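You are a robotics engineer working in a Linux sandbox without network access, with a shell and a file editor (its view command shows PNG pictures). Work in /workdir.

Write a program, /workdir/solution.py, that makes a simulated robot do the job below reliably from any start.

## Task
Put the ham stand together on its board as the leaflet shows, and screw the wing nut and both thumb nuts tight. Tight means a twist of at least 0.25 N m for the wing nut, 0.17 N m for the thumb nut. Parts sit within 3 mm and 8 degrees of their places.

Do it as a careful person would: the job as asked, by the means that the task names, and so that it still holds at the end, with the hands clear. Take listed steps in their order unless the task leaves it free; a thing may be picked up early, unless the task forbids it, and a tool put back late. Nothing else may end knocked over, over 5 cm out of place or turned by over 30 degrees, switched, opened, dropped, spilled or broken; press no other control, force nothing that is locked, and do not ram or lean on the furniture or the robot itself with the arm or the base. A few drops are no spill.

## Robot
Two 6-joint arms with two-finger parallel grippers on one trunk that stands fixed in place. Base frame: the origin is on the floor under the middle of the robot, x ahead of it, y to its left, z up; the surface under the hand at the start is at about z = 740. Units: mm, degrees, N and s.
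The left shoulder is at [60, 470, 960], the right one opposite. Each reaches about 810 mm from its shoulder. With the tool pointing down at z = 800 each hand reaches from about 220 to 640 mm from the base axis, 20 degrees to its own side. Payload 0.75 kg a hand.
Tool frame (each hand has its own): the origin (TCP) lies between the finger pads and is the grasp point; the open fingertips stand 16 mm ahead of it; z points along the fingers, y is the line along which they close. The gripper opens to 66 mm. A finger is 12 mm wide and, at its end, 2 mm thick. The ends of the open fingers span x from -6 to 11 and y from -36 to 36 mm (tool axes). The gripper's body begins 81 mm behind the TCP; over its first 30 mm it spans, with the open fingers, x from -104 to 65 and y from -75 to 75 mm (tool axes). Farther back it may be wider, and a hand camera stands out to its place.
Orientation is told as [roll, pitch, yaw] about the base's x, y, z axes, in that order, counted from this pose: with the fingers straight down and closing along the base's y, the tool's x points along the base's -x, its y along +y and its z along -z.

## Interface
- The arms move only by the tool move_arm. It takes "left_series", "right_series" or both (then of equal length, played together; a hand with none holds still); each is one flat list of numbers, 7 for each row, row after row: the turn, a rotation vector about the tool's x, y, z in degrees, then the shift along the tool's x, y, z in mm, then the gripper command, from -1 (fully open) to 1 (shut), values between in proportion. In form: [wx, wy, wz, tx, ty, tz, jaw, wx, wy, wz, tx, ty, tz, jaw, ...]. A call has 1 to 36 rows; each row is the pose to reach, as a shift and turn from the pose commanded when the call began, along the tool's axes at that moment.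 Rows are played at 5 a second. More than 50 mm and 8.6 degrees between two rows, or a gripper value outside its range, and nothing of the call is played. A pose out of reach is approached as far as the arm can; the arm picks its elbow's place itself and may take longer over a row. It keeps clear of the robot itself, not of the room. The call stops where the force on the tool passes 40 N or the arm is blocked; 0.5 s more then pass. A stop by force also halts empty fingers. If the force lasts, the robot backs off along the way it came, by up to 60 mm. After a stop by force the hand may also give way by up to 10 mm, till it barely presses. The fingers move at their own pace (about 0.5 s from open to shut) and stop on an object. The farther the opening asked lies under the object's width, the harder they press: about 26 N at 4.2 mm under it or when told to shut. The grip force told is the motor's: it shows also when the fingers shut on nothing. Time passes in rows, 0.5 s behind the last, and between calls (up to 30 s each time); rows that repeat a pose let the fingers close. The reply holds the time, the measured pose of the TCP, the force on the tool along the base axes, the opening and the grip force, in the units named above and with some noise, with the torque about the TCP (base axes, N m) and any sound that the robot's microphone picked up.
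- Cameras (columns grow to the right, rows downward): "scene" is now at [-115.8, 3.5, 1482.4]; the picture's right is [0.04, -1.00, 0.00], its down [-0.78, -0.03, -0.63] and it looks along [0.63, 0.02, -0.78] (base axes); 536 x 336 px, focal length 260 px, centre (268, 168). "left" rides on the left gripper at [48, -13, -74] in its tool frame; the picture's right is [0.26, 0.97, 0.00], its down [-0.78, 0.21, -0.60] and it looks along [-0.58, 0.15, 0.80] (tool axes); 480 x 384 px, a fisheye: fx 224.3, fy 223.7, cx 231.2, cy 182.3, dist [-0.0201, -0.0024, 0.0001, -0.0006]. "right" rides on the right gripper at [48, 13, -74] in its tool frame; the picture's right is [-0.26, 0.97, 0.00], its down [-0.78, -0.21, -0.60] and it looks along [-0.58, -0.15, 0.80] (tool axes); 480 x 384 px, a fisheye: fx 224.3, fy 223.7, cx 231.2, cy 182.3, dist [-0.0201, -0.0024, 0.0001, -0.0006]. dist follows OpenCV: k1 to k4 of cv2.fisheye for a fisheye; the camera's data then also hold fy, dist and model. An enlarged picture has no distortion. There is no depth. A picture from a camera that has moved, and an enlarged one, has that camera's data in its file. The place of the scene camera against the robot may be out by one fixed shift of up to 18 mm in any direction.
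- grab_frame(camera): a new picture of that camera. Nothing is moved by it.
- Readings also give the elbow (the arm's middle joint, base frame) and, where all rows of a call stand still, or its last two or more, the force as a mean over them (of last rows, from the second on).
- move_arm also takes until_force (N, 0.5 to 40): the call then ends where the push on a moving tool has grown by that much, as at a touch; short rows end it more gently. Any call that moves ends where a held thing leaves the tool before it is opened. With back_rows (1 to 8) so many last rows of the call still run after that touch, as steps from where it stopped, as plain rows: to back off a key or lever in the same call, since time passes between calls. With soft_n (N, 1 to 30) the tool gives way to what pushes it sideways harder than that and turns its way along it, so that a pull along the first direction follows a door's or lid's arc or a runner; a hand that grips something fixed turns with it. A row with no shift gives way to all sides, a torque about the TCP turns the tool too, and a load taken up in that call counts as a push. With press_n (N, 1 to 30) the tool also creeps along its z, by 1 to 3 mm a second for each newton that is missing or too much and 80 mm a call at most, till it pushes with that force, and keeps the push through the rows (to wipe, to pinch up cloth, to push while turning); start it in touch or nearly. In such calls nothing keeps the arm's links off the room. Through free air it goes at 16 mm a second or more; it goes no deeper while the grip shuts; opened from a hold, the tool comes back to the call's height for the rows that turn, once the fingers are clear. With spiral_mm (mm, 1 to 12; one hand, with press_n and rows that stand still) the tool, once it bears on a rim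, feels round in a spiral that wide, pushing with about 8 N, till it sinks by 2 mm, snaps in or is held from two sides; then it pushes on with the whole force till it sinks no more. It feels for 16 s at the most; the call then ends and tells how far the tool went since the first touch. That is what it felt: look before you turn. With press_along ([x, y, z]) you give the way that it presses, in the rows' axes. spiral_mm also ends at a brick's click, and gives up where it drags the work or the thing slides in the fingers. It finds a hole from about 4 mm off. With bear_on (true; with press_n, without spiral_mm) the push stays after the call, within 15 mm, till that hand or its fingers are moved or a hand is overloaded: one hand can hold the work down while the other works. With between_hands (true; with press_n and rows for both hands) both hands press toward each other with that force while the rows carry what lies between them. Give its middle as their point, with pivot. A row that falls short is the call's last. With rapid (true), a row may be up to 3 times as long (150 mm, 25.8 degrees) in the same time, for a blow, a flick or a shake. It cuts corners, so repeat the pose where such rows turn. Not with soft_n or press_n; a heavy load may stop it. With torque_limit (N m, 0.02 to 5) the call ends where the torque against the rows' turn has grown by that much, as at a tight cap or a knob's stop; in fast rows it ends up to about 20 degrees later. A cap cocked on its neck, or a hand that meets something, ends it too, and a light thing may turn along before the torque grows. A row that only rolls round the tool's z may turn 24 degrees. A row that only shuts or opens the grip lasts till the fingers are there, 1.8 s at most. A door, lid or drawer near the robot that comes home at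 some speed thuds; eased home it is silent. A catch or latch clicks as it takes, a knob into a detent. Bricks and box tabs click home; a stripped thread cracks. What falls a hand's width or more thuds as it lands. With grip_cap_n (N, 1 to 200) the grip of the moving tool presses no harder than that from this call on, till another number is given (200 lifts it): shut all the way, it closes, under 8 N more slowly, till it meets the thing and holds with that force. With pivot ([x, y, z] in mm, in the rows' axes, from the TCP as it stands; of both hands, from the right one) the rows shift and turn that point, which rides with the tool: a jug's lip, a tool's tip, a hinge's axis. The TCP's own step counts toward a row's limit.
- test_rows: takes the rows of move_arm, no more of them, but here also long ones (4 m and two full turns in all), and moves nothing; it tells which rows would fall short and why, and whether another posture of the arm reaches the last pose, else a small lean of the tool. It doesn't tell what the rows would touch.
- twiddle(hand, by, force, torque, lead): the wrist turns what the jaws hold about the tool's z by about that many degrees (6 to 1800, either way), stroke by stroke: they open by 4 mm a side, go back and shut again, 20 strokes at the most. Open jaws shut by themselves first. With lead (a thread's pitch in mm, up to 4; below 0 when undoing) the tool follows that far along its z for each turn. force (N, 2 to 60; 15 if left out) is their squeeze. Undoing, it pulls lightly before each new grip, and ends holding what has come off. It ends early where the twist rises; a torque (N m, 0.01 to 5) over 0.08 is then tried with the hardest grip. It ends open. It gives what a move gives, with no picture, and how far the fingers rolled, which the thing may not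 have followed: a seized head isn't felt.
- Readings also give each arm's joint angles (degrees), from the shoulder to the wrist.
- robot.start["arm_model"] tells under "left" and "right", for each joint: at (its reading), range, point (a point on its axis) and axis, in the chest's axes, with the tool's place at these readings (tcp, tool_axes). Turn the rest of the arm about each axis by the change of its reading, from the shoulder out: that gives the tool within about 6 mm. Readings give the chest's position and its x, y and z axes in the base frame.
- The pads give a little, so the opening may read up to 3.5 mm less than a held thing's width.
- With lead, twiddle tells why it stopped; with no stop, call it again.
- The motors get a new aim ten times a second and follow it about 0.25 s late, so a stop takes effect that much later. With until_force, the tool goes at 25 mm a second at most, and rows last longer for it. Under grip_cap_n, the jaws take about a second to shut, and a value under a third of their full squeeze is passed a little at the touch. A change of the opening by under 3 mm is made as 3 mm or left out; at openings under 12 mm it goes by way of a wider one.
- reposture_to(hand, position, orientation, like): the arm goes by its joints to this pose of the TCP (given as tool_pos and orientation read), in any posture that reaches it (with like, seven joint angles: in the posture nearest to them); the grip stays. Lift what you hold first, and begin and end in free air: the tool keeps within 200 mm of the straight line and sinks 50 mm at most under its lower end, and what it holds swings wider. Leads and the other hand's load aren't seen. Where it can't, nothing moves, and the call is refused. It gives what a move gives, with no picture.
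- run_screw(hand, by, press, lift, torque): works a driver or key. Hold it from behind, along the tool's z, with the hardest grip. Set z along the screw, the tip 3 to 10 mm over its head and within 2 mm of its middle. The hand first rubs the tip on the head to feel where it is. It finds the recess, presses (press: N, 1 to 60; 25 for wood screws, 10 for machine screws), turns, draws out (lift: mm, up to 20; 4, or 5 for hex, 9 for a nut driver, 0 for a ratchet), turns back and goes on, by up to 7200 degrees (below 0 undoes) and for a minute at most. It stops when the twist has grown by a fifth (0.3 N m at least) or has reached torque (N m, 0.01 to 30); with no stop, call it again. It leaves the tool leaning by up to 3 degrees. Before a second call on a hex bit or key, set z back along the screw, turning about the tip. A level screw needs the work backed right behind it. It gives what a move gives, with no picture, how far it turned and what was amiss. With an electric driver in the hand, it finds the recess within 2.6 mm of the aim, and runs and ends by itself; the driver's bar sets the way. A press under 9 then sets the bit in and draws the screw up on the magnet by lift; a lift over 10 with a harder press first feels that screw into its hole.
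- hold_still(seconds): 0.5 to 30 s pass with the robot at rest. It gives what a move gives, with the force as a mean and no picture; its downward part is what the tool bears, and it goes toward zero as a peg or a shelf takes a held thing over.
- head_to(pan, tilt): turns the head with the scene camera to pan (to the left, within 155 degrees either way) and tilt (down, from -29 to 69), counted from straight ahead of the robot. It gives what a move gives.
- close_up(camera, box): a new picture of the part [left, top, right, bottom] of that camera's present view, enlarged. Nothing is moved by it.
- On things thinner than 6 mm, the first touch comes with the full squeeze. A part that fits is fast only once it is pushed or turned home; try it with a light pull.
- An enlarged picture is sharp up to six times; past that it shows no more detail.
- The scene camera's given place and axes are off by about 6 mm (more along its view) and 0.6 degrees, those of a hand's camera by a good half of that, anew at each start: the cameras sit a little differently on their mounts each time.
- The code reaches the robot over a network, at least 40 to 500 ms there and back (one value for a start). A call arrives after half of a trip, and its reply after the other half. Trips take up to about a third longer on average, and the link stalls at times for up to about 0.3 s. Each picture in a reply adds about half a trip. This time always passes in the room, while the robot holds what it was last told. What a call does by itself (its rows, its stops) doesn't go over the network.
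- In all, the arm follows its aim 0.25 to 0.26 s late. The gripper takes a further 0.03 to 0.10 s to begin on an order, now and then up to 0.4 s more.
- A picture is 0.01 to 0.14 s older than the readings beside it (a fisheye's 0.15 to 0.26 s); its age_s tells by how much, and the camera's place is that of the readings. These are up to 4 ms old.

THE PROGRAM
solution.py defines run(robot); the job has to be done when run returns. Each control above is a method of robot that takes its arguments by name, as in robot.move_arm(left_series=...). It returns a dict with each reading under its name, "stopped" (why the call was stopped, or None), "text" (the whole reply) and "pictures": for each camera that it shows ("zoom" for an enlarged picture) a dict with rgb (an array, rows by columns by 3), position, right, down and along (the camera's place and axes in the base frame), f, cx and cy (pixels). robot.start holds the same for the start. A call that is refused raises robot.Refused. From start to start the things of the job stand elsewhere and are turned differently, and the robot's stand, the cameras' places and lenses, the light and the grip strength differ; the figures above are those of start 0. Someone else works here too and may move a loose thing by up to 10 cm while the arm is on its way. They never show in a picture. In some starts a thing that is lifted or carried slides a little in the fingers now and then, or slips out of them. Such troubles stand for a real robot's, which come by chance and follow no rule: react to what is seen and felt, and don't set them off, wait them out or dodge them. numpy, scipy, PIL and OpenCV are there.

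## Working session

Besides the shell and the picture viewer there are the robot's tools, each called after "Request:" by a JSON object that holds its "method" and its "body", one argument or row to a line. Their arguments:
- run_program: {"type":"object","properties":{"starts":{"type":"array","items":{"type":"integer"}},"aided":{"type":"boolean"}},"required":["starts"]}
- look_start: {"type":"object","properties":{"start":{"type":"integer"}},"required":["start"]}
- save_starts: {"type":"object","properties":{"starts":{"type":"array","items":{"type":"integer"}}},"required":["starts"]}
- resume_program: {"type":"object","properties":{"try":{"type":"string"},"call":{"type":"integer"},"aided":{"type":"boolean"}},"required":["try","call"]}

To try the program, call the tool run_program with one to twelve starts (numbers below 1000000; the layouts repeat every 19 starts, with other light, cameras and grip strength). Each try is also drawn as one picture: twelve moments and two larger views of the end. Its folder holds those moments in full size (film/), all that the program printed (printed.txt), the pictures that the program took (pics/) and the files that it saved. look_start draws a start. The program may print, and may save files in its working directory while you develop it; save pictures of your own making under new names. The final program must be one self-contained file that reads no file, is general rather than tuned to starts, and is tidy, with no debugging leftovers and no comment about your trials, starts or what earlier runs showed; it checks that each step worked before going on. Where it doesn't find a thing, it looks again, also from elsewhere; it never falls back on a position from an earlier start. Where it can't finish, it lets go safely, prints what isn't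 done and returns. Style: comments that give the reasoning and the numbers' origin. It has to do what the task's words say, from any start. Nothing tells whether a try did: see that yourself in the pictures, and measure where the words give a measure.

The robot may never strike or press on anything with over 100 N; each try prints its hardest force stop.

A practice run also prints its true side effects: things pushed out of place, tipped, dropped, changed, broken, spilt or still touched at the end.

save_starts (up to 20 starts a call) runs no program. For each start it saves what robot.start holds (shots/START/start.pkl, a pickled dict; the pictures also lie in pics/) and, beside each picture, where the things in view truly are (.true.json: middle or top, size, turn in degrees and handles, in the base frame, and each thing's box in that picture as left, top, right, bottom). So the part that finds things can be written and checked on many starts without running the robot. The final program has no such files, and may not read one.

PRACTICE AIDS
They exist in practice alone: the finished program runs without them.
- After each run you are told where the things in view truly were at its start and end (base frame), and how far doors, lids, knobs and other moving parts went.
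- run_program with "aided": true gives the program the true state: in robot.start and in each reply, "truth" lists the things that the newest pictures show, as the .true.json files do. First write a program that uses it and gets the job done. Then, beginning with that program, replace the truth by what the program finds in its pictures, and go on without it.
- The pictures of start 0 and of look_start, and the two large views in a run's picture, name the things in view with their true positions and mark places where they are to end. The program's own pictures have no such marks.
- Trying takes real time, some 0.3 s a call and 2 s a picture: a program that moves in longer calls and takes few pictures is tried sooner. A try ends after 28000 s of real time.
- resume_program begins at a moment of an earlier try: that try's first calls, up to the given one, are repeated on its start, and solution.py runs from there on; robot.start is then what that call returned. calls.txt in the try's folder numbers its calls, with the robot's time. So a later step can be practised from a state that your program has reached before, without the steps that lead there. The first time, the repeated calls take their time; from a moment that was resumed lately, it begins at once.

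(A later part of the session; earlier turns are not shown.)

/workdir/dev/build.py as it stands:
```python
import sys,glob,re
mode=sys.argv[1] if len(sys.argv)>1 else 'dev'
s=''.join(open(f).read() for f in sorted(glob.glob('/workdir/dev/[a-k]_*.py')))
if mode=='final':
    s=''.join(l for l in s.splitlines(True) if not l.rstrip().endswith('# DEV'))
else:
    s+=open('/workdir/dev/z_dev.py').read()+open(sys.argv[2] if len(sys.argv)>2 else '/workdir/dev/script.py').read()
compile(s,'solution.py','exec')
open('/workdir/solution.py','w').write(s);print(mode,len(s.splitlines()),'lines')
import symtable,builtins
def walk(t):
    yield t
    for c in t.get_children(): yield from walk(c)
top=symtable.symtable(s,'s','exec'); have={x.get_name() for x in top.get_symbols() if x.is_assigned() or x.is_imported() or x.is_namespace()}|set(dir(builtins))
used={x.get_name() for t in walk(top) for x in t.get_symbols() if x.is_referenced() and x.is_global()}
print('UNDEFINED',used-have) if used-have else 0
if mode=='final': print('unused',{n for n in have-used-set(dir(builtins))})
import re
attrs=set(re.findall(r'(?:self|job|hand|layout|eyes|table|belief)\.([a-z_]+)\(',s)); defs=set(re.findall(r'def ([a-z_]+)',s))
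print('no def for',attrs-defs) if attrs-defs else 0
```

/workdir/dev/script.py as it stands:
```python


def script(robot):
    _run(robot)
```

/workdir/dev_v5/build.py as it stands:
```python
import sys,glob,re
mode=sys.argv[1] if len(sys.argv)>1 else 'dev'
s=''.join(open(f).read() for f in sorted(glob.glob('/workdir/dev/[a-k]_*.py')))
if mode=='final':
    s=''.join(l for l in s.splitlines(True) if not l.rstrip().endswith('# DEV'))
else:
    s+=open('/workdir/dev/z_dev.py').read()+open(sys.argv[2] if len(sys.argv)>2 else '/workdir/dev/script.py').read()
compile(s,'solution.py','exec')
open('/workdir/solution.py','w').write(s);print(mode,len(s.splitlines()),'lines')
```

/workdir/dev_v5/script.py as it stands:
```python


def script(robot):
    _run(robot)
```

```bash
cd /workdir; python3 dev/build.py; cp -r dev dev_v7
```

```text
dev 2616 lines
```

Request:
{"method": "run_program", "body": {
  "starts": [71,88,86,109,107,97,100,101,102,103,104,106],
  "aided": true
}}

```text
start 71: the program ran to its end; ended at 1515 s after 798 calls; force stops 0; side effects: none; picture: runs/034_start71/film.png
truly, at the start (base frame, mm): ham stand board middle [433.0, -58.0, 844.0], turned 78.0 degrees; hip cradle middle [556.0, -454.0, 759.0], turned -80.0 degrees; drip dish middle [463.0, 235.0, 756.0], turned -90.0 degrees; dark upright middle [447.0, 394.0, 822.0], turned -146.0 degrees; stand arm middle [368.0, 320.0, 756.0], turned -90.0 degrees; hoof yoke middle [427.0, -351.0, 800.0], turned -91.0 degrees; clamp bar middle [334.0, -375.0, 752.0], turned -91.0 degrees; wing nut middle [468.0, 305.0, 756.0], turned -90.0 degrees; thumb nut middle [391.0, -485.0, 752.0], turned 35.0 degrees; thumb nut middle [339.0, -515.0, 752.0], turned -91.0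 degrees; yoke tray middle [402.0, -426.0, 753.0], turned -91.0 degrees; upright tray middle [418.0, 310.0, 746.0], turned -90.0 degrees; ham stand leaflet middle [738.0, -60.0, 873.0], turned -90.0 degrees
truly, at the end (base frame, mm): ham stand board middle [420.0, -47.0, 844.0], turned 56.0 degrees; hip cradle middle [504.0, 78.0, 789.0], turned 56.0 degrees; drip dish middle [415.0, -57.0, 780.0], turned 175.0 degrees; dark upright middle [327.0, -183.0, 846.0], turned -124.0 degrees; stand arm middle [336.0, -171.0, 920.0], turned 56.0 degrees; hoof yoke middle [376.0, -113.0, 964.0], turned -126.0 degrees; clamp bar middle [376.0, -113.0, 998.0], turned -35.0 degrees; wing nut middle [327.0, -183.0, 940.0], turned -37.0 degrees; thumb nut middle [347.0, -91.0, 1010.0], turned -154.0 degrees; thumb nut middle [405.0, -134.0, 1010.0], turned 160.0 degrees; bundle of envelopes middle [260.0, 800.0, 807.0], turned 80.0 degrees; yoke tray middle [400.0, -426.0, 753.0], turned -90.0 degrees; snake plant middle [490.0, 830.0, 1050.0], turned 0.0 degrees; right hall console drawer middle [346.0, 770.0, 712.0], slid to 0.0 (shut 0.0, open 125.0)
truly, parts that move: right hall console drawer slides from 0 (shut) to 125 (open) mm: 0 at the start, 0 to 0 on the way, 0 at the end
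The ham stand is put together and its nuts are tight.
end 798 calls 1510.00 s 2509 real

start 88: the program ran to its end; ended at 1693 s after 885 calls; force stops 0; side effects: none; picture: runs/034_start88/film.png
truly, at the start (base frame, mm): ham stand board middle [416.0, 83.0, 844.0], turned -90.0 degrees; hip cradle middle [409.0, -306.0, 765.0], turned -139.0 degrees; drip dish middle [413.0, 385.0, 756.0], turned -90.0 degrees; dark upright middle [425.0, 519.0, 822.0], turned 3.0 degrees; stand arm middle [318.0, 470.0, 756.0], turned -90.0 degrees; hoof yoke middle [411.0, -214.0, 800.0], turned -95.0 degrees; clamp bar middle [239.0, -242.0, 746.0], turned -90.0 degrees; wing nut middle [482.0, 417.0, 752.0], turned -26.0 degrees; thumb nut middle [311.0, -246.0, 752.0], turned 169.0 degrees; thumb nut middle [310.0, -371.0, 752.0], turned -95.0 degrees; yoke tray middle [379.0, -287.0, 753.0], turned -95.0 degrees; ham stand leaflet middle [650.0, 87.0, 873.0], turned -97.0 degrees; upright tray middle [368.0, 460.0, 746.0], turned -90.0 degrees
truly, at the end (base frame, mm): ham stand board middle [307.0, 78.0, 844.0], turned -89.0 degrees; hip cradle middle [310.0, -72.0, 789.0], turned 91.0 degrees; drip dish middle [309.0, 87.0, 780.0], turned 121.0 degrees; dark upright middle [305.0, 243.0, 846.0], turned 91.0 degrees; stand arm middle [305.0, 227.0, 920.0], turned -89.0 degrees; hoof yoke middle [306.0, 158.0, 964.0], turned -91.0 degrees; clamp bar middle [306.0, 158.0, 998.0], turned 180.0 degrees; wing nut middle [304.0, 242.0, 940.0], turned 50.0 degrees; thumb nut middle [342.0, 157.0, 1010.0], turned 139.0 degrees; thumb nut middle [270.0, 158.0, 1010.0], turned -124.0 degrees; upright tray middle [367.0, 460.0, 746.0],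 turned -90.0 degrees
truly, parts that move: right hall console drawer slides from 0 (shut) to 125 (open) mm: 0 at the start, 0 to 0 on the way, 0 at the end; front door knob turns from 0 (shut) to 55 (open) degrees: -0 at the start, -0 to -0 on the way, -0 at the end
Trouble: the thumb nut is out of sight
The ham stand is put together and its nuts are tight.
end 885 calls 1689.30 s 2881 real

start 86: the program ran to its end; ended at 1857 s after 917 calls; force stops 0; side effects: none; picture: runs/034_start86/film.png
truly, at the start (base frame, mm): ham stand board middle [455.0, -22.0, 844.0], turned -91.0 degrees; hip cradle middle [453.0, -430.0, 765.0], turned -90.0 degrees; drip dish middle [463.0, 285.0, 756.0], turned -90.0 degrees; dark upright middle [468.0, 430.0, 822.0], turned -90.0 degrees; stand arm middle [368.0, 370.0, 756.0], turned -90.0 degrees; hoof yoke middle [443.0, -305.0, 800.0], turned -90.0 degrees; clamp bar middle [274.0, -290.0, 746.0], turned 52.0 degrees; wing nut middle [426.0, 364.0, 756.0], turned -46.0 degrees; thumb nut middle [532.0, -428.0, 746.0], turned -129.0 degrees; thumb nut middle [374.0, -448.0, 752.0], turned -108.0 degrees; upright tray middle [418.0, 360.0, 746.0], turned -90.0 degrees; ham stand leaflet middle [702.0, -17.0, 873.0], turned -96.0 degrees; yoke tray middle [418.0, -380.0, 753.0], turned -90.0 degrees
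truly, at the end (base frame, mm): ham stand board middle [313.0, 15.0, 844.0], turned -90.0 degrees; hip cradle middle [313.0, -134.0, 789.0], turned 90.0 degrees; drip dish middle [312.0, 26.0, 780.0], turned -150.0 degrees; dark upright middle [313.0, 180.0, 846.0], turned 90.0 degrees; stand arm middle [313.0, 165.0, 920.0], turned -90.0 degrees; hoof yoke middle [313.0, 95.0, 964.0], turned 88.0 degrees; clamp bar middle [314.0, 94.0, 998.0], turned -2.0 degrees; wing nut middle [313.0, 180.0, 940.0], turned 48.0 degrees; thumb nut middle [277.0, 97.0, 1010.0], turned 173.0 degrees; thumb nut middle [349.0, 94.0, 1010.0], turned 128.0 degrees; bundle of envelopes middle [260.0, 850.0, 807.0], turned 80.0 degrees; yoke tray middle [416.0, -380.0, 753.0], turned -90.0 degrees; upright tray middle [418.0, 360.0, 746.0], turned -90.0 degrees
truly, parts that move: right hall console drawer slides from 0 (shut) to 125 (open) mm: 0 at the start, 0 to 0 on the way, 0 at the end
Trouble: the thumb nut is out of sight
The ham stand is put together and its nuts are tight.
end 917 calls 1852.20 s 3026 real

start 109: the program ran to its end; ended at 1711 s after 931 calls; force stops 0; side effects: none; picture: runs/034_start109/film.png
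truly, at the start (base frame, mm): ham stand board middle [433.0, -58.0, 844.0], turned 78.0 degrees; hip cradle middle [556.0, -454.0, 759.0], turned -80.0 degrees; drip dish middle [463.0, 235.0, 756.0], turned -90.0 degrees; dark upright middle [447.0, 394.0, 822.0], turned -146.0 degrees; stand arm middle [368.0, 320.0, 756.0], turned -90.0 degrees; hoof yoke middle [427.0, -351.0, 800.0], turned -91.0 degrees; clamp bar middle [334.0, -375.0, 752.0], turned -91.0 degrees; wing nut middle [468.0, 305.0, 756.0], turned -90.0 degrees; thumb nut middle [391.0, -485.0, 752.0], turned 35.0 degrees; thumb nut middle [339.0, -515.0, 752.0], turned -91.0 degrees; yoke tray middle [402.0, -426.0, 753.0], turned -91.0 degrees; upright tray middle [418.0, 310.0, 746.0], turned -90.0 degrees
truly, at the end (base frame, mm): ham stand board middle [429.0, -48.0, 844.0], turned 56.0 degrees; hip cradle middle [513.0, 76.0, 789.0], turned 56.0 degrees; drip dish middle [424.0, -57.0, 780.0], turned 175.0 degrees; dark upright middle [337.0, -184.0, 846.0], turned -124.0 degrees; stand arm middle [346.0, -171.0, 920.0], turned 56.0 degrees; hoof yoke middle [386.0, -114.0, 964.0], turned -125.0 degrees; clamp bar middle [386.0, -113.0, 998.0], turned 146.0 degrees; wing nut middle [336.0, -184.0, 940.0], turned -41.0 degrees; thumb nut middle [356.0, -93.0, 1010.0], turned -165.0 degrees; thumb nut middle [415.0, -134.0, 1010.0], turned 160.0 degrees; bundle of envelopes middle [260.0, 800.0, 807.0], turned 80.0 degrees; yoke tray middle [400.0, -426.0, 753.0], turned -90.0 degrees; snake plant middle [490.0, 830.0, 1050.0], turned 0.0 degrees; right hall console drawer middle [346.0, 770.0, 712.0], slid to 0.0 (shut 0.0, open 125.0)
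truly, parts that move: right hall console drawer slides from 0 (shut) to 125 (open) mm: 0 at the start, 0 to 0 on the way, 0 at the end
The ham stand is put together and its nuts are tight.
end 931 calls 1707.20 s 2906 real

start 107: the program ran to its end; ended at 1815 s after 904 calls; force stops 0; side effects: none; picture: runs/034_start107/film.png
truly, at the start (base frame, mm): ham stand board middle [416.0, 83.0, 844.0], turned -90.0 degrees; hip cradle middle [409.0, -306.0, 765.0], turned -139.0 degrees; drip dish middle [413.0, 385.0, 756.0], turned -90.0 degrees; dark upright middle [425.0, 519.0, 822.0], turned 3.0 degrees; stand arm middle [318.0, 470.0, 756.0], turned -90.0 degrees; hoof yoke middle [411.0, -214.0, 800.0], turned -95.0 degrees; clamp bar middle [239.0, -242.0, 746.0], turned -90.0 degrees; wing nut middle [482.0, 417.0, 752.0], turned -26.0 degrees; thumb nut middle [311.0, -246.0, 752.0], turned 169.0 degrees; thumb nut middle [310.0, -371.0, 752.0], turned -95.0 degrees; upright tray middle [368.0, 460.0, 746.0], turned -90.0 degrees; ham stand leaflet middle [650.0, 87.0, 873.0], turned -97.0 degrees; yoke tray middle [379.0, -287.0, 753.0], turned -95.0 degrees
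truly, at the end (base frame, mm): ham stand board middle [308.0, 76.0, 844.0], turned -88.0 degrees; hip cradle middle [313.0, -73.0, 789.0], turned 92.0 degrees; drip dish middle [307.0, 88.0, 780.0], turned -149.0 degrees; dark upright middle [302.0, 241.0, 846.0], turned -88.0 degrees; stand arm middle [303.0, 226.0, 920.0], turned -88.0 degrees; hoof yoke middle [306.0, 156.0, 964.0], turned -90.0 degrees; clamp bar middle [306.0, 156.0, 998.0], turned 180.0 degrees; wing nut middle [302.0, 241.0, 940.0], turned 52.0 degrees; thumb nut middle [342.0, 156.0, 1010.0], turned -107.0 degrees; thumb nut middle [270.0, 156.0, 1010.0], turned -3.0 degrees; upright tray middle [368.0, 460.0, 746.0], turned -90.0 degrees
Trouble: the thumb nut is out of sight
The ham stand is put together and its nuts are tight.
end 904 calls 1811.10 s 3048 real

start 97: the program ran to its end; ended at 1875 s after 966 calls; force stops 0; side effects: none; picture: runs/034_start97/film.png
truly, at the start (base frame, mm): ham stand board middle [517.0, -24.0, 844.0], turned -89.0 degrees; hip cradle middle [516.0, -437.0, 765.0], turned -32.0 degrees; drip dish middle [499.0, 278.0, 756.0], turned -173.0 degrees; dark upright middle [518.0, 430.0, 822.0], turned -90.0 degrees; stand arm middle [418.0, 370.0, 756.0], turned -90.0 degrees; hoof yoke middle [493.0, -305.0, 800.0], turned -90.0 degrees; clamp bar middle [323.0, -434.0, 746.0], turned -90.0 degrees; wing nut middle [582.0, 337.0, 753.0], turned 174.0 degrees; thumb nut middle [590.0, -276.0, 746.0], turned -178.0 degrees; thumb nut middle [396.0, -473.0, 752.0], turned -117.0 degrees; yoke tray middle [468.0, -380.0, 753.0], turned -90.0 degrees
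truly, at the end (base frame, mm): ham stand board middle [345.0, 13.0, 844.0], turned -88.0 degrees; hip cradle middle [350.0, -136.0, 789.0], turned 92.0 degrees; drip dish middle [345.0, 24.0, 780.0], turned 9.0 degrees; dark upright middle [339.0, 178.0, 846.0], turned 92.0 degrees; stand arm middle [340.0, 163.0, 920.0], turned -88.0 degrees; hoof yoke middle [342.0, 93.0, 964.0], turned -88.0 degrees; clamp bar middle [342.0, 93.0, 998.0], turned -177.0 degrees; wing nut middle [340.0, 178.0, 940.0], turned 50.0 degrees; thumb nut middle [378.0, 94.0, 1010.0], turned 165.0 degrees; thumb nut middle [306.0, 92.0, 1010.0], turned -18.0 degrees; bundle of envelopes middle [310.0, 850.0, 807.0], turned 80.0 degrees
truly, parts that move: right hall console drawer slides from 0 (shut) to 125 (open) mm: 0 at the start, 0 to 0 on the way, 0 at the end
Trouble: the wing nut isn't in the hand as it should be
The ham stand is put together and its nuts are tight.
end 966 calls 1871.20 s 3008 real

start 100: the program ran to its end; ended at 1604 s after 917 calls; force stops 0; side effects: none; picture: runs/034_start100/film.png
truly, at the start (base frame, mm): ham stand board middle [508.0, 93.0, 844.0], turned -83.0 degrees; hip cradle middle [597.0, -285.0, 759.0], turned -73.0 degrees; drip dish middle [495.0, 385.0, 756.0], turned -90.0 degrees; dark upright middle [472.0, 543.0, 822.0], turned -58.0 degrees; stand arm middle [400.0, 471.0, 756.0], turned -90.0 degrees; hoof yoke middle [493.0, -205.0, 800.0], turned -90.0 degrees; clamp bar middle [325.0, -156.0, 746.0], turned 24.0 degrees; wing nut middle [382.0, 366.0, 756.0], turned -10.0 degrees; thumb nut middle [341.0, -286.0, 746.0], turned 72.0 degrees; thumb nut middle [512.0, -380.0, 752.0], turned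 -103.0 degrees; upright tray middle [450.0, 461.0, 746.0], turned -90.0 degrees; yoke tray middle [468.0, -280.0, 753.0], turned -90.0 degrees; ham stand leaflet middle [783.0, 85.0, 873.0], turned -91.0 degrees
truly, at the end (base frame, mm): ham stand board middle [352.0, 79.0, 844.0], turned -90.0 degrees; hip cradle middle [354.0, -70.0, 789.0], turned -90.0 degrees; drip dish middle [353.0, 89.0, 780.0], turned -89.0 degrees; dark upright middle [351.0, 244.0, 846.0], turned 90.0 degrees; stand arm middle [351.0, 229.0, 920.0], turned -89.0 degrees; hoof yoke middle [352.0, 160.0, 964.0], turned -92.0 degrees; clamp bar middle [352.0, 160.0, 998.0], turned -2.0 degrees; wing nut middle [351.0, 244.0, 940.0], turned 55.0 degrees; thumb nut middle [316.0, 161.0, 1010.0], turned -159.0 degrees; thumb nut middle [388.0, 158.0, 1010.0], turned 5.0 degrees; upright tray middle [452.0, 460.0, 746.0], turned -90.0 degrees
truly, parts that move: right hall console drawer slides from 0 (shut) to 125 (open) mm: 0 at the start, 0 to 0 on the way, 0 at the end
Trouble: the arm is out of sight
The ham stand is put together and its nuts are tight.
end 917 calls 1600.50 s 2795 real

start 101: the program ran to its end; ended at 1802 s after 888 calls; force stops 0; side effects: none; picture: runs/034_start101/film.png
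truly, at the start (base frame, mm): ham stand board middle [415.0, 85.0, 844.0], turned -94.0 degrees; hip cradle middle [388.0, -338.0, 765.0], turned -91.0 degrees; drip dish middle [401.0, 390.0, 756.0], turned -88.0 degrees; dark upright middle [369.0, 538.0, 822.0], turned 46.0 degrees; stand arm middle [303.0, 471.0, 756.0], turned -88.0 degrees; hoof yoke middle [380.0, -213.0, 800.0], turned -91.0 degrees; clamp bar middle [499.0, -215.0, 746.0], turned -101.0 degrees; wing nut middle [385.0, 473.0, 756.0], turned 18.0 degrees; thumb nut middle [291.0, -322.0, 752.0], turned -91.0 degrees; thumb nut middle [274.0, -373.0, 752.0], turned -64.0 degrees; yoke tray middle [354.0, -288.0, 753.0], turned -91.0 degrees; ham stand leaflet middle [626.0, 88.0, 873.0], turned -87.0 degrees; upright tray middle [354.0, 463.0, 746.0], turned -88.0 degrees
truly, at the end (base frame, mm): ham stand board middle [316.0, 73.0, 844.0], turned -90.0 degrees; hip cradle middle [317.0, -77.0, 789.0], turned 90.0 degrees; drip dish middle [317.0, 82.0, 780.0], turned 32.0 degrees; dark upright middle [315.0, 237.0, 846.0], turned -90.0 degrees; stand arm middle [316.0, 222.0, 920.0], turned -90.0 degrees; hoof yoke middle [316.0, 152.0, 964.0], turned -91.0 degrees; clamp bar middle [316.0, 151.0, 998.0], turned 179.0 degrees; wing nut middle [315.0, 238.0, 940.0], turned 51.0 degrees; thumb nut middle [352.0, 151.0, 1010.0], turned 0.0 degrees; thumb nut middle [280.0, 153.0, 1010.0], turned -62.0 degrees; upright tray middle [354.0, 463.0, 746.0], turned -88.0 degrees
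truly, parts that move: right hall console drawer slides from 0 (shut) to 125 (open) mm: 0 at the start, 0 to 0 on the way, 0 at the end
The ham stand is put together and its nuts are tight.
end 888 calls 1797.50 s 3000 real

start 102: the program ran to its end; ended at 1847 s after 929 calls; force stops 0; side effects: none; picture: runs/034_start102/film.png
truly, at the start (base frame, mm): ham stand board middle [449.0, -13.0, 844.0], turned -115.0 degrees; hip cradle middle [513.0, -403.0, 765.0], turned 80.0 degrees; drip dish middle [486.0, 274.0, 756.0], turned 107.0 degrees; dark upright middle [518.0, 430.0, 822.0], turned -90.0 degrees; stand arm middle [418.0, 370.0, 756.0], turned -90.0 degrees; hoof yoke middle [508.0, -311.0, 800.0], turned -85.0 degrees; clamp bar middle [418.0, -344.0, 752.0], turned -85.0 degrees; wing nut middle [525.0, 334.0, 756.0], turned -5.0 degrees; thumb nut middle [325.0, -384.0, 746.0], turned -79.0 degrees; thumb nut middle [437.0, -483.0, 752.0], turned -85.0 degrees; upright tray middle [468.0, 360.0, 746.0], turned -90.0 degrees; yoke tray middle [490.0, -388.0, 753.0], turned -85.0 degrees
truly, at the end (base frame, mm): ham stand board middle [344.0, 9.0, 844.0], turned -87.0 degrees; hip cradle middle [352.0, -140.0, 789.0], turned 93.0 degrees; drip dish middle [345.0, 19.0, 780.0], turned -101.0 degrees; dark upright middle [336.0, 173.0, 846.0], turned 93.0 degrees; stand arm middle [337.0, 159.0, 920.0], turned -87.0 degrees; hoof yoke middle [341.0, 89.0, 964.0], turned -89.0 degrees; clamp bar middle [340.0, 89.0, 998.0], turned 2.0 degrees; wing nut middle [336.0, 174.0, 940.0], turned 47.0 degrees; thumb nut middle [305.0, 88.0, 1010.0], turned -63.0 degrees; thumb nut middle [377.0, 90.0, 1010.0],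 turned 179.0 degrees; bundle of envelopes middle [310.0, 850.0, 807.0], turned 80.0 degrees; coin middle [100.0, 848.0, 809.0], turned 80.0 degrees; trinket dish middle [100.0, 870.0, 812.0], turned 0.0 degrees
truly, parts that move: right hall console drawer slides from 0 (shut) to 125 (open) mm: 0 at the start, 0 to 0 on the way, 0 at the end
Trouble: the clamp bar is out of sight
The ham stand is put together and its nuts are tight.
end 929 calls 1842.50 s 3033 real

start 103: the program ran to its end; ended at 1888 s after 890 calls; force stops 0; side effects: none; picture: runs/034_start103/film.png
truly, at the start (base frame, mm): ham stand board middle [458.0, 40.0, 844.0], turned -90.0 degrees; hip cradle middle [453.0, -380.0, 765.0], turned -90.0 degrees; drip dish middle [446.0, 327.0, 756.0], turned -102.0 degrees; dark upright middle [493.0, 419.0, 822.0], turned 85.0 degrees; stand arm middle [381.0, 440.0, 756.0], turned 71.0 degrees; hoof yoke middle [443.0, -255.0, 800.0], turned -90.0 degrees; clamp bar middle [309.0, -192.0, 746.0], turned -128.0 degrees; wing nut middle [524.0, 307.0, 750.0], turned 169.0 degrees; thumb nut middle [302.0, -338.0, 746.0], turned 19.0 degrees; thumb nut middle [325.0, -463.0, 746.0], turned 171.0 degrees; yoke tray middle [418.0, -330.0, 753.0], turned -90.0 degrees; upright tray middle [418.0, 410.0, 746.0], turned -102.0 degrees; ham stand leaflet middle [734.0, -40.0, 873.0], turned -101.0 degrees
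truly, at the end (base frame, mm): ham stand board middle [356.0, 37.0, 844.0], turned -82.0 degrees; hip cradle middle [376.0, -111.0, 789.0], turned 98.0 degrees; drip dish middle [356.0, 48.0, 780.0], turned 174.0 degrees; dark upright middle [334.0, 201.0, 846.0], turned -82.0 degrees; stand arm middle [336.0, 185.0, 920.0], turned -82.0 degrees; hoof yoke middle [346.0, 116.0, 964.0], turned -83.0 degrees; clamp bar middle [345.0, 116.0, 998.0], turned 8.0 degrees; wing nut middle [334.0, 201.0, 940.0], turned -129.0 degrees; thumb nut middle [381.0, 121.0, 1010.0], turned 167.0 degrees; thumb nut middle [310.0, 112.0, 1010.0], turned 178.0 degrees; upright tray middle [418.0, 410.0, 746.0], turned -102.0 degrees; bundle of envelopes middle [260.0, 900.0, 807.0], turned 80.0 degrees
truly, parts that move: right hall console drawer slides from 0 (shut) to 125 (open) mm: 0 at the start, 0 to 0 on the way, 0 at the end
Trouble: stopped in row 7 (right hand): the held thing left the tool; the commanded pose is now the measured one
Not done: the dish doesn't show in its place
end 890 calls 1882.50 s 3011 real

start 104: the program ran to its end; ended at 1269 s after 744 calls; force stops 0; side effects: none; picture: runs/034_start104/film.png
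truly, at the start (base frame, mm): ham stand board middle [515.0, -20.0, 844.0], turned -93.0 degrees; hip cradle middle [502.0, -431.0, 765.0], turned -89.0 degrees; drip dish middle [513.0, 285.0, 756.0], turned -90.0 degrees; dark upright middle [518.0, 430.0, 822.0], turned -90.0 degrees; stand arm middle [418.0, 370.0, 756.0], turned -90.0 degrees; hoof yoke middle [490.0, -306.0, 800.0], turned -89.0 degrees; clamp bar middle [397.0, -333.0, 752.0], turned -89.0 degrees; wing nut middle [518.0, 355.0, 756.0], turned -90.0 degrees; thumb nut middle [320.0, -351.0, 746.0], turned 177.0 degrees; thumb nut middle [406.0, -472.0, 752.0], turned -89.0 degrees; upright tray middle [468.0, 360.0, 746.0], turned -90.0 degrees; yoke tray middle [466.0, -381.0, 753.0], turned -89.0 degrees
truly, at the end (base frame, mm): ham stand board middle [348.0, 11.0, 844.0], turned -88.0 degrees; hip cradle middle [353.0, -139.0, 789.0], turned 91.0 degrees; drip dish middle [349.0, 20.0, 780.0], turned 122.0 degrees; dark upright middle [343.0, 176.0, 846.0], turned 92.0 degrees; stand arm middle [343.0, 162.0, 920.0], turned -90.0 degrees; hoof yoke middle [343.0, 92.0, 964.0], turned -92.0 degrees; clamp bar middle [382.0, -338.0, 756.0], turned -93.0 degrees; wing nut middle [343.0, 176.0, 940.0], turned -149.0 degrees; thumb nut middle [406.0, 310.0, 752.0], turned -9.0 degrees; bundle of envelopes middle [310.0, 850.0, 807.0], turned 80.0 degrees
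truly, parts that move: right hall console drawer slides from 0 (shut) to 125 (open) mm: 0 at the start, 0 to 0 on the way, 0 at the end
Trouble: stopped in row 7 (right hand): the held thing left the tool; the commanded pose is now the measured one
Trouble: stopped in row 4 (left hand): the held thing left the tool; the commanded pose is now the measured one
Trouble: stopped in row 4 (right hand): the held thing left the tool; the commanded pose is now the measured one
Trouble: the thumb nut is out of sight
Trouble: no hand can take the clamp bar to its place
Trouble: the clamp bar is out of sight
Trouble: no hand can take the clamp bar to its place
Not done: the clamp bar isn't on the stand; the thumb nut isn't on the stand; the thumb nut isn't on the stand
end 744 calls 1267.00 s 2231 real

start 106: the program ran to its end; ended at 2018 s after 886 calls; force stops 0; side effects: none; picture: runs/034_start106/film.png
truly, at the start (base frame, mm): ham stand board middle [459.0, -3.0, 844.0], turned -93.0 degrees; hip cradle middle [471.0, -415.0, 765.0], turned -127.0 degrees; drip dish middle [463.0, 285.0, 756.0], turned -90.0 degrees; dark upright middle [468.0, 430.0, 822.0], turned -90.0 degrees; stand arm middle [368.0, 370.0, 756.0], turned -90.0 degrees; hoof yoke middle [443.0, -305.0, 800.0], turned -90.0 degrees; clamp bar middle [362.0, -353.0, 752.0], turned -72.0 degrees; wing nut middle [410.0, 424.0, 756.0], turned 92.0 degrees; thumb nut middle [274.0, -258.0, 746.0], turned -158.0 degrees; thumb nut middle [356.0, -470.0, 752.0], turned -90.0 degrees; yoke tray middle [418.0, -380.0, 753.0], turned -90.0 degrees; upright tray middle [418.0, 360.0, 746.0], turned -90.0 degrees
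truly, at the end (base frame, mm): ham stand board middle [318.0, 11.0, 844.0], turned -89.0 degrees; hip cradle middle [321.0, -139.0, 789.0], turned 91.0 degrees; drip dish middle [320.0, 20.0, 780.0], turned 121.0 degrees; dark upright middle [315.0, 176.0, 846.0], turned 91.0 degrees; stand arm middle [316.0, 162.0, 920.0], turned -89.0 degrees; hoof yoke middle [318.0, 92.0, 964.0], turned -90.0 degrees; clamp bar middle [317.0, 93.0, 998.0], turned 0.0 degrees; wing nut middle [315.0, 176.0, 940.0], turned 36.0 degrees; thumb nut middle [282.0, 92.0, 1010.0], turned 139.0 degrees; thumb nut middle [354.0, 92.0, 1010.0], turned -15.0 degrees; bundle of envelopes middle [260.0, 850.0, 807.0], turned 80.0 degrees; yoke tray middle [418.0, -380.0, 753.0], turned -90.0 degrees; upright tray middle [418.0, 360.0, 746.0], turned -90.0 degrees
truly, parts that move: right hall console drawer slides from 0 (shut) to 125 (open) mm: 0 at the start, 0 to 0 on the way, 0 at the end
Trouble: the arm isn't in the hand as it should be
Trouble: stopped in row 1 (left hand): the held thing left the tool; the commanded pose is now the measured one
The ham stand is put together and its nuts are tight.
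end 886 calls 2011.10 s 3094 real
```

```bash
cd /workdir; grep -n -E "TROUBLE|fetch|STOPPED|found|searched|checkpoint" runs/034_start104/log.txt | sed -n '25,200p' | cut -c1-170
```

```text
232: 197  287.6   498   fetch upright left lean 0 w 40 cost 0.80 [514. 436. 746.] to [342. 177. 770.]
245: 207  307.2   523   STOPPED move_arm stopped in row 4 (left hand): the held thing left the tool; the commanded pose is now the measured one
246: 207  307.2   523   TROUBLE stopped in row 4 (left hand): the held thing left the tool; the commanded pose is now the measured one ['fit', 'bring', 'travel', 'follow'
247: 207  307.2   523   checkpoint t207 207
260: 229  316.6   553     found upright True [509. 438. 746.]
263: 230  316.6   555   fetch upright left lean 0 w 40 cost 0.80 [509. 438. 746.] to [341. 177. 770.]
304: 258  376.3   636   STOPPED move_arm stopped in row 6 (left hand): the force on the tool changed by as much as was asked; the commanded pose now lies on the row's lin
341: 281  399.2   689   checkpoint s4a 281
346: 282  399.2   690   checkpoint s4 282
347: 282  399.2   690   fetch arm left lean 0 w 40 cost 2.40 [413. 374. 746.] to [342. 162. 909.]
385: 307  441.4   750   STOPPED move_arm stopped in row 5 (left hand): the force on the tool changed by as much as was asked; the commanded pose now lies on the row's lin
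392: 312  445.6   761   STOPPED move_arm stopped in row 3 (left hand): the force on the tool changed by as much as was asked; the commanded pose now lies on the row's lin
399: 317  450.0   770   STOPPED move_arm stopped in row 4 (left hand): the force on the tool changed by as much as was asked; the commanded pose now lies on the row's lin
406: 322  455.3   782   STOPPED move_arm stopped in row 9 (left hand): the force on the tool changed by as much as was asked; the commanded pose now lies on the row's lin
413: 327  460.2   792   STOPPED move_arm stopped in row 6 (left hand): the force on the tool changed by as much as was asked; the commanded pose now lies on the row's lin
421: 332  464.4   802   STOPPED move_arm stopped in row 3 (left hand): the force on the tool changed by as much as was asked; the commanded pose now lies on the row's lin
428: 337  468.7   812   STOPPED move_arm stopped in row 4 (left hand): the force on the tool changed by as much as was asked; the commanded pose now lies on the row's lin
435: 342  474.1   825   STOPPED move_arm stopped in row 8 (left hand): the force on the tool changed by as much as was asked; the commanded pose now lies on the row's lin
471: 365  493.2   872   checkpoint s5a 365
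477: 366  493.2   873   checkpoint s5 366
478: 366  493.2   873   fetch wing nut left lean 0 w 17 cost 4.20 [514. 361. 746.] to [342. 177. 929.]
539: 400  546.8   968   checkpoint s6a 400
603: 477  692.0  1212   STOPPED move_arm stopped in row 10 (left hand): the torque grew by the amount asked; the commanded pose is now the measured one
612: 486  708.7  1244   STOPPED move_arm stopped in row 13 (left hand): the torque grew by the amount asked; the commanded pose is now the measured one
626: 492  713.5  1268   checkpoint s6 492
627: 492  713.5  1274   fetch clamp bar right lean 12 w 20 cost 5.30 [ 400. -329.  746.] to [326. -48. 770.]
640: 503  740.6  1304   STOPPED move_arm stopped in row 4 (right hand): the held thing left the tool; the commanded pose is now the measured one
641: 503  740.6  1304   TROUBLE stopped in row 4 (right hand): the held thing left the tool; the commanded pose is now the measured one ['set_down', 'travel', 'follow', '
642: 503  740.6  1304   checkpoint t503 503
660: 526  749.8  1344     found clamp bar False [ 377. -338.  812.]
671: 534  788.0  1432   searched clamp bar [ 384. -333.  746.]
672: 534  788.0  1457   fetch thumb nut right lean 0 w 24 cost 3.60 [ 409. -469.  746.] to [300. -49. 770.]
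676: 536  821.0  1481   TROUBLE the thumb nut is out of sight ['fetch', 'take', 'close_in', 'behold']
677: 536  821.0  1481   checkpoint t536 536
688: 554  830.2  1513     found thumb nut True [ 464. -463.  746.]
691: 555  830.2  1615   fetch thumb nut right lean 0 w 24 cost 3.60 [ 464. -463.  746.] to [300. -50. 770.]
708: 573  900.6  1698   fetch thumb nut left lean 12 w 24 cost 4.00 [301. -51. 770.] to [400. 315. 746.]
726: 593  965.0  1813   fetch thumb nut right lean 12 w 24 cost 3.50 [ 321. -348.  740.] to [300. -49. 770.]
744: 611 1027.1  1897   fetch thumb nut left lean 12 w 24 cost 4.10 [301. -49. 770.] to [460. 315. 746.]
762: 631 1093.3  1973   fetch yoke right lean 30 w 11 cost 2.10 [ 493. -302.  748.] to [344.  94. 911.]
831: 671 1154.9  2077   checkpoint s7a 671
839: 672 1154.9  2078   checkpoint s7 672
843: 674 1164.0  2088   TROUBLE no hand can take the clamp bar to its place []
844: 674 1164.0  2088   checkpoint t674 674
854: 691 1172.0  2104     found thumb nut False [460. 314. 746.]
864: 703 1201.1  2134   searched thumb nut [458. 316. 746.]
865: 703 1201.1  2136   fetch clamp bar right lean 12 w 20 cost 5.60 [ 376. -333.  744.] to [326. -48. 769.]
870: 706 1211.4  2144   TROUBLE the clamp bar is out of sight ['fetch', 'take', 'close_in', 'behold']
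871: 706 1211.4  2144   checkpoint t706 706
889: 727 1220.2  2173     found clamp bar False [ 376. -333.  744.]
890: 727 1220.2  2173     found thumb nut False [458. 316. 746.]
900: 735 1256.0  2214   searched clamp bar [ 381. -332.  746.]
904: 737 1262.2  2221   TROUBLE no hand can take the clamp bar to its place []
905: 737 1262.2  2221   checkpoint t737 737
```

View /workdir/runs/034_start104/film.png

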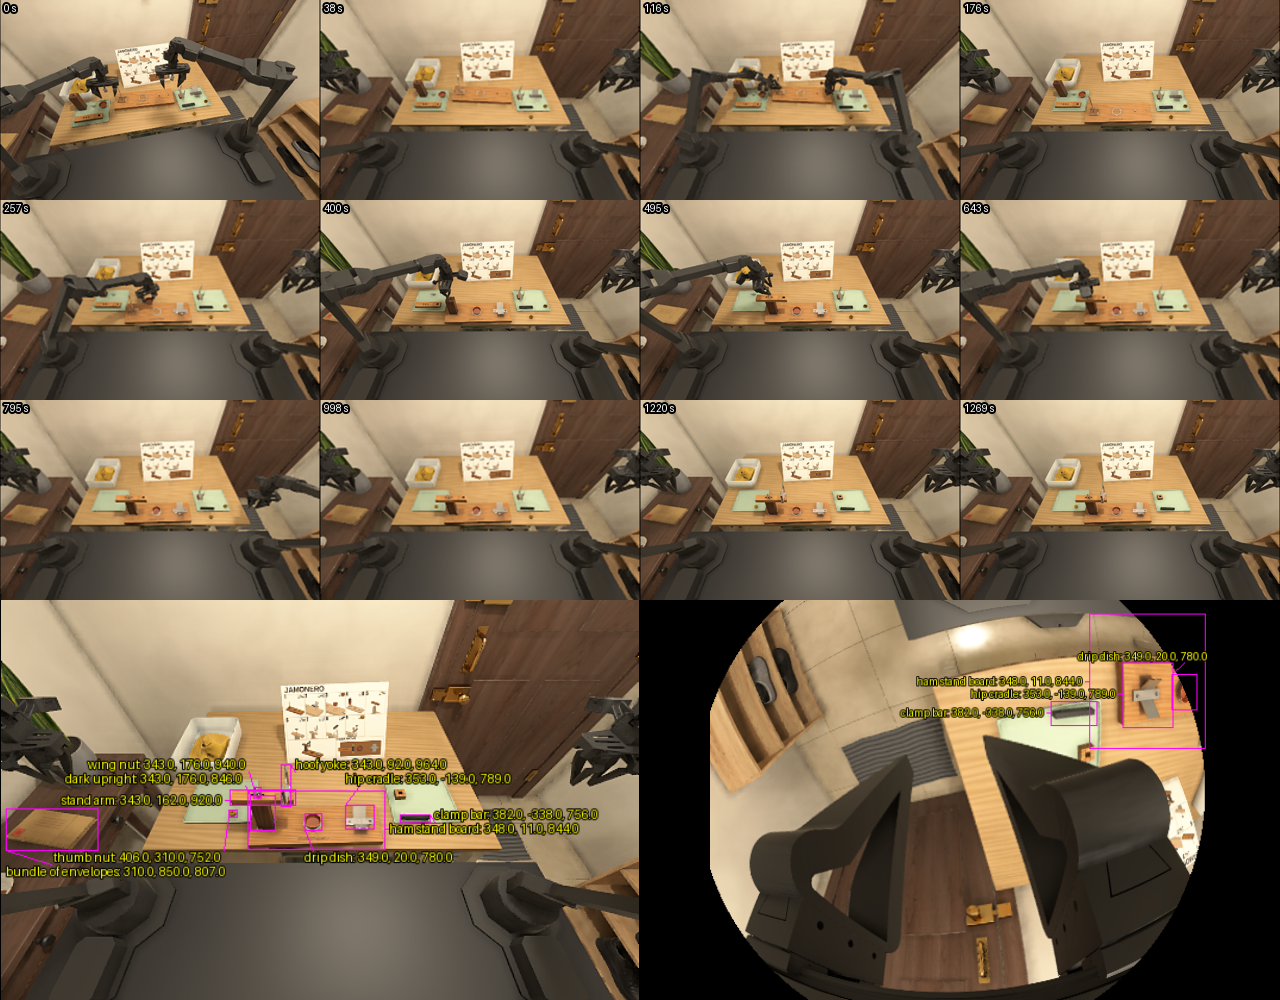

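```bash
cd /workdir; for f in runs/0[123]*_start*/log.txt; do awk -v f=$(dirname $f | sed 's/runs.//') '/ fetch /{last=$0; sub(/.*fetch /,"",last); last=substr(last,1,70)} /TROUBLE.*left the tool/{t=$0; sub(/.*one/,"",t); r=$0; sub(/.*stopped in /,"",r); print f, "|", last, "|", substr(r,1,7), t; want=1} want&&/ found /{s=$0; sub(/.*found/,"",s); print "      ->", s; want=0}' $f; done | cut -c1-190; sed -n 627,672p runs/034_start104/log.txt | cut -c1-150
```

```text
018_start8 | thumb nut right lean 12 w 24 cost 4.70 [ 301. -342.  740.] to [295.    | row 6 ( 
      ->  thumb nut True [ 296. -336.  740.]
023_start39 | thumb nut left lean 0 w 24 cost 2.10 [503. 347. 740.] to [ 350.  161.  | row 2 (  ['tighten', 'stroke', 'grip', 'play']
023_start39 | thumb nut left lean 0 w 24 cost 2.10 [502. 408. 741.] to [ 279.  157.  | row 1 (  ['tighten', 'stroke', 'relax', 'play']
023_start52 | upright left lean 65 w 50 cost 5.00 [448. 391. 746.] to [ 325. -182.   | row 26   ['take_stock', 'park', 'travel', 'follow']
      ->  board False [429. -52. 740.]
029_start41 | wing nut left lean 0 w 41 cost 3.60 [432. 357. 746.] to [345. 178. 929 | row 4 (  ['fit', 'enter', 'sink', 'play']
      ->  wing nut True [362. 155. 770.]
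029_start47 | arm left lean 0 w 40 cost 2.50 [414. 374. 746.] to [347. 163. 909.] | row 7 (  ['fetch', 'lift', 'glide', 'play']
      ->  arm True [410. 375. 746.]
029_start48 | wing nut left lean 0 w 41 cost 3.60 [436. 363. 746.] to [323. 174. 928 | row 4 (  ['fit', 'enter', 'sink', 'play']
      ->  wing nut False [322. 173. 937.]
029_start69 | thumb nut left lean 0 w 24 cost 2.30 [383. 451. 747.] to [ 292.  152.  | row 7 (  ['fetch', 'lift', 'glide', 'play']
      ->  thumb nut True [385. 455. 746.]
033_start90 | cradle left lean 0 w 44 cost 5.20 [280.  14. 740.] to [495.  77. 770.] | row 7 (  ['fit', 'bring', 'travel', 'follow']
      ->  cradle True [295.  18. 740.]
033_start93 | thumb nut right lean 0 w 24 cost 4.50 [ 453. -533.  746.] to [340. -97 | row 6 (  ['fetch', 'lift', 'glide', 'play']
      ->  thumb nut True [ 450. -531.  746.]
033_start98 | thumb nut left lean 0 w 24 cost 2.40 [412. 347. 747.] to [ 375.   89.  | row 4 (  ['fit', 'bring', 'travel', 'follow']
      ->  thumb nut True [417. 343. 746.]
034_start103 | clamp bar right lean 0 w 20 cost 5.40 [ 306. -191.  740.] to [ 265. -1 | row 7 (  ['set_down', 'travel', 'follow', 'play']
      ->  clamp bar True [ 266. -132.  740.]
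034_start104 | cradle right lean 12 w 44 cost 3.80 [ 504. -427.  746.] to [ 351. -138 | row 7 (  ['fetch', 'lift', 'glide', 'play']
      ->  cradle True [ 501. -425.  746.]
034_start104 | upright left lean 0 w 40 cost 0.80 [514. 436. 746.] to [342. 177. 770. | row 4 (  ['fit', 'bring', 'travel', 'follow']
      ->  upright True [509. 438. 746.]
034_start104 | clamp bar right lean 12 w 20 cost 5.30 [ 400. -329.  746.] to [326. -4 | row 4 (  ['set_down', 'travel', 'follow', 'play']
      ->  clamp bar False [ 377. -338.  812.]
034_start106 | arm left lean 0 w 40 cost 2.30 [368. 372. 746.] to [317. 160. 909.] | row 1 (  ['get_clear', 'relax', 'play', 'play_together']
      ->  arm True [362. 372. 746.]
 492  713.5  1274   fetch clamp bar right lean 12 w 20 cost 5.30 [ 400. -329.  746.] to [326. -48. 770.]
 492  713.5  1274     travel left [ 250.  560. 1100.] via 0 18
 493  724.5  1280     travel right [ 400. -335.  811.] via 0 18
 495  729.0  1286       v276 right 0.93 clamp bar:217:0.93 moved [2.39 1.  ]
 496  731.9  1288     arrive right [-0.9 -0.1  0.2] 0.40 3.50
 497  731.9  1290       v277 right 0.91 clamp bar:222:0.91 moved [0.55 0.43]
 498  734.7  1292     arrive right [-0.  -0.5  0.1] 0.34 2.60
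 499  734.7  1294       v278 right 0.85 clamp bar:214:0.85 moved [0.33 0.29]
 499  734.7  1294     grasp clamp bar miss [ 0.23  0.26 -0.14] 0.79
 500  736.4  1296     width 18.90 of 20 23.50
 502  738.2  1301       v279 right 0.92 clamp bar:97:0.92 moved [1.13 1.21]
 502  738.2  1301       in hand [ 2.3 -0.3 18.2] 18.90
 502  738.2  1301     travel right [320. -48. 822.] via 2 18
 503  740.6  1304   STOPPED move_arm stopped in row 4 (right hand): the held thing left the tool; the commanded pose is now the measured one
 503  740.6  1304   TROUBLE stopped in row 4 (right hand): the held thing left the tool; the commanded pose is now the measured one ['set_down', 'trav
 503  740.6  1304   checkpoint t503 503
 507  745.3  1309     travel right [ 250. -560. 1100.] via 0 18
 516  749.8  1319       v280 scene 0.90 board:265:0.90 moved [0.44 0.19]
 517  749.8  1320       v281 scene 1.00 tray:51:1.00 moved [0.18 0.15]
 518  749.8  1321       v282 scene 1.00 tray:57:1.00 moved [0.1  0.07]
 519  749.8  1323       v283 scene 0.87 yoke:161:0.87 moved [0.11 0.02]
 520  749.8  1324       v284 scene 0.97 thumb nut:46:0.97 moved [0.12 0.01]
 521  749.8  1325       v285 scene 0.88 thumb nut:52:0.88 moved [0.15 0.06]
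 521  749.8  1334     find clamp bar 0.55 40
 522  749.8  1339       v286 scene 0.41 clamp bar:91:0.41 moved [0.35 0.18]
 522  749.8  1339     find clamp bar 0.54 40
 523  749.8  1340       v287 scene 0.46 clamp bar:94:0.46 moved [0.5  0.24]
 523  749.8  1340     find clamp bar 0.53 40
 524  749.8  1341       v288 scene 0.49 clamp bar:91:0.49 moved [0.07 0.13]
 524  749.8  1341     find clamp bar 0.53 40
 525  749.8  1342       v289 scene 0.48 clamp bar:91:0.48 moved [0.38 0.24]
 525  749.8  1342     find clamp bar 0.53 40
 526  749.8  1344       v290 scene 0.45 clamp bar:91:0.45 moved [0.19 0.23]
 526  749.8  1344     found clamp bar False [ 377. -338.  812.]
 527  749.8  1345       v291 scene 0.89 board:59:0.98 dish:39:0.57 upright:102:0.95 arm:232:0.95 wing nut:83:0.76 moved [0.07 0.04]
 527  749.8  1346       v292 scene 0.76 wing nut:82:0.76 moved [0.03 0.05]
 527  749.8  1346     travel right [ 295. -313.  921.] via 0 18
 529  764.6  1367     travel right [ 501. -314.  921.] via 0 18
 531  776.2  1395     find clamp bar 0.53 40
 531  776.2  1395     find clamp bar 0.52 40
 531  776.2  1395     find clamp bar 0.49 40
 531  776.2  1395     travel right [ 284. -513.  921.] via 0 18
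 533  788.0  1425     find clamp bar 0.65 38
 534  788.0  1432       v293 right 0.60 clamp bar:124:0.60 moved [1.83 5.1 ]
 534  788.0  1432   searched clamp bar [ 384. -333.  746.]
 534  788.0  1457   fetch thumb nut right lean 0 w 24 cost 3.60 [ 409. -469.  746.] to [300. -49. 770.]
```

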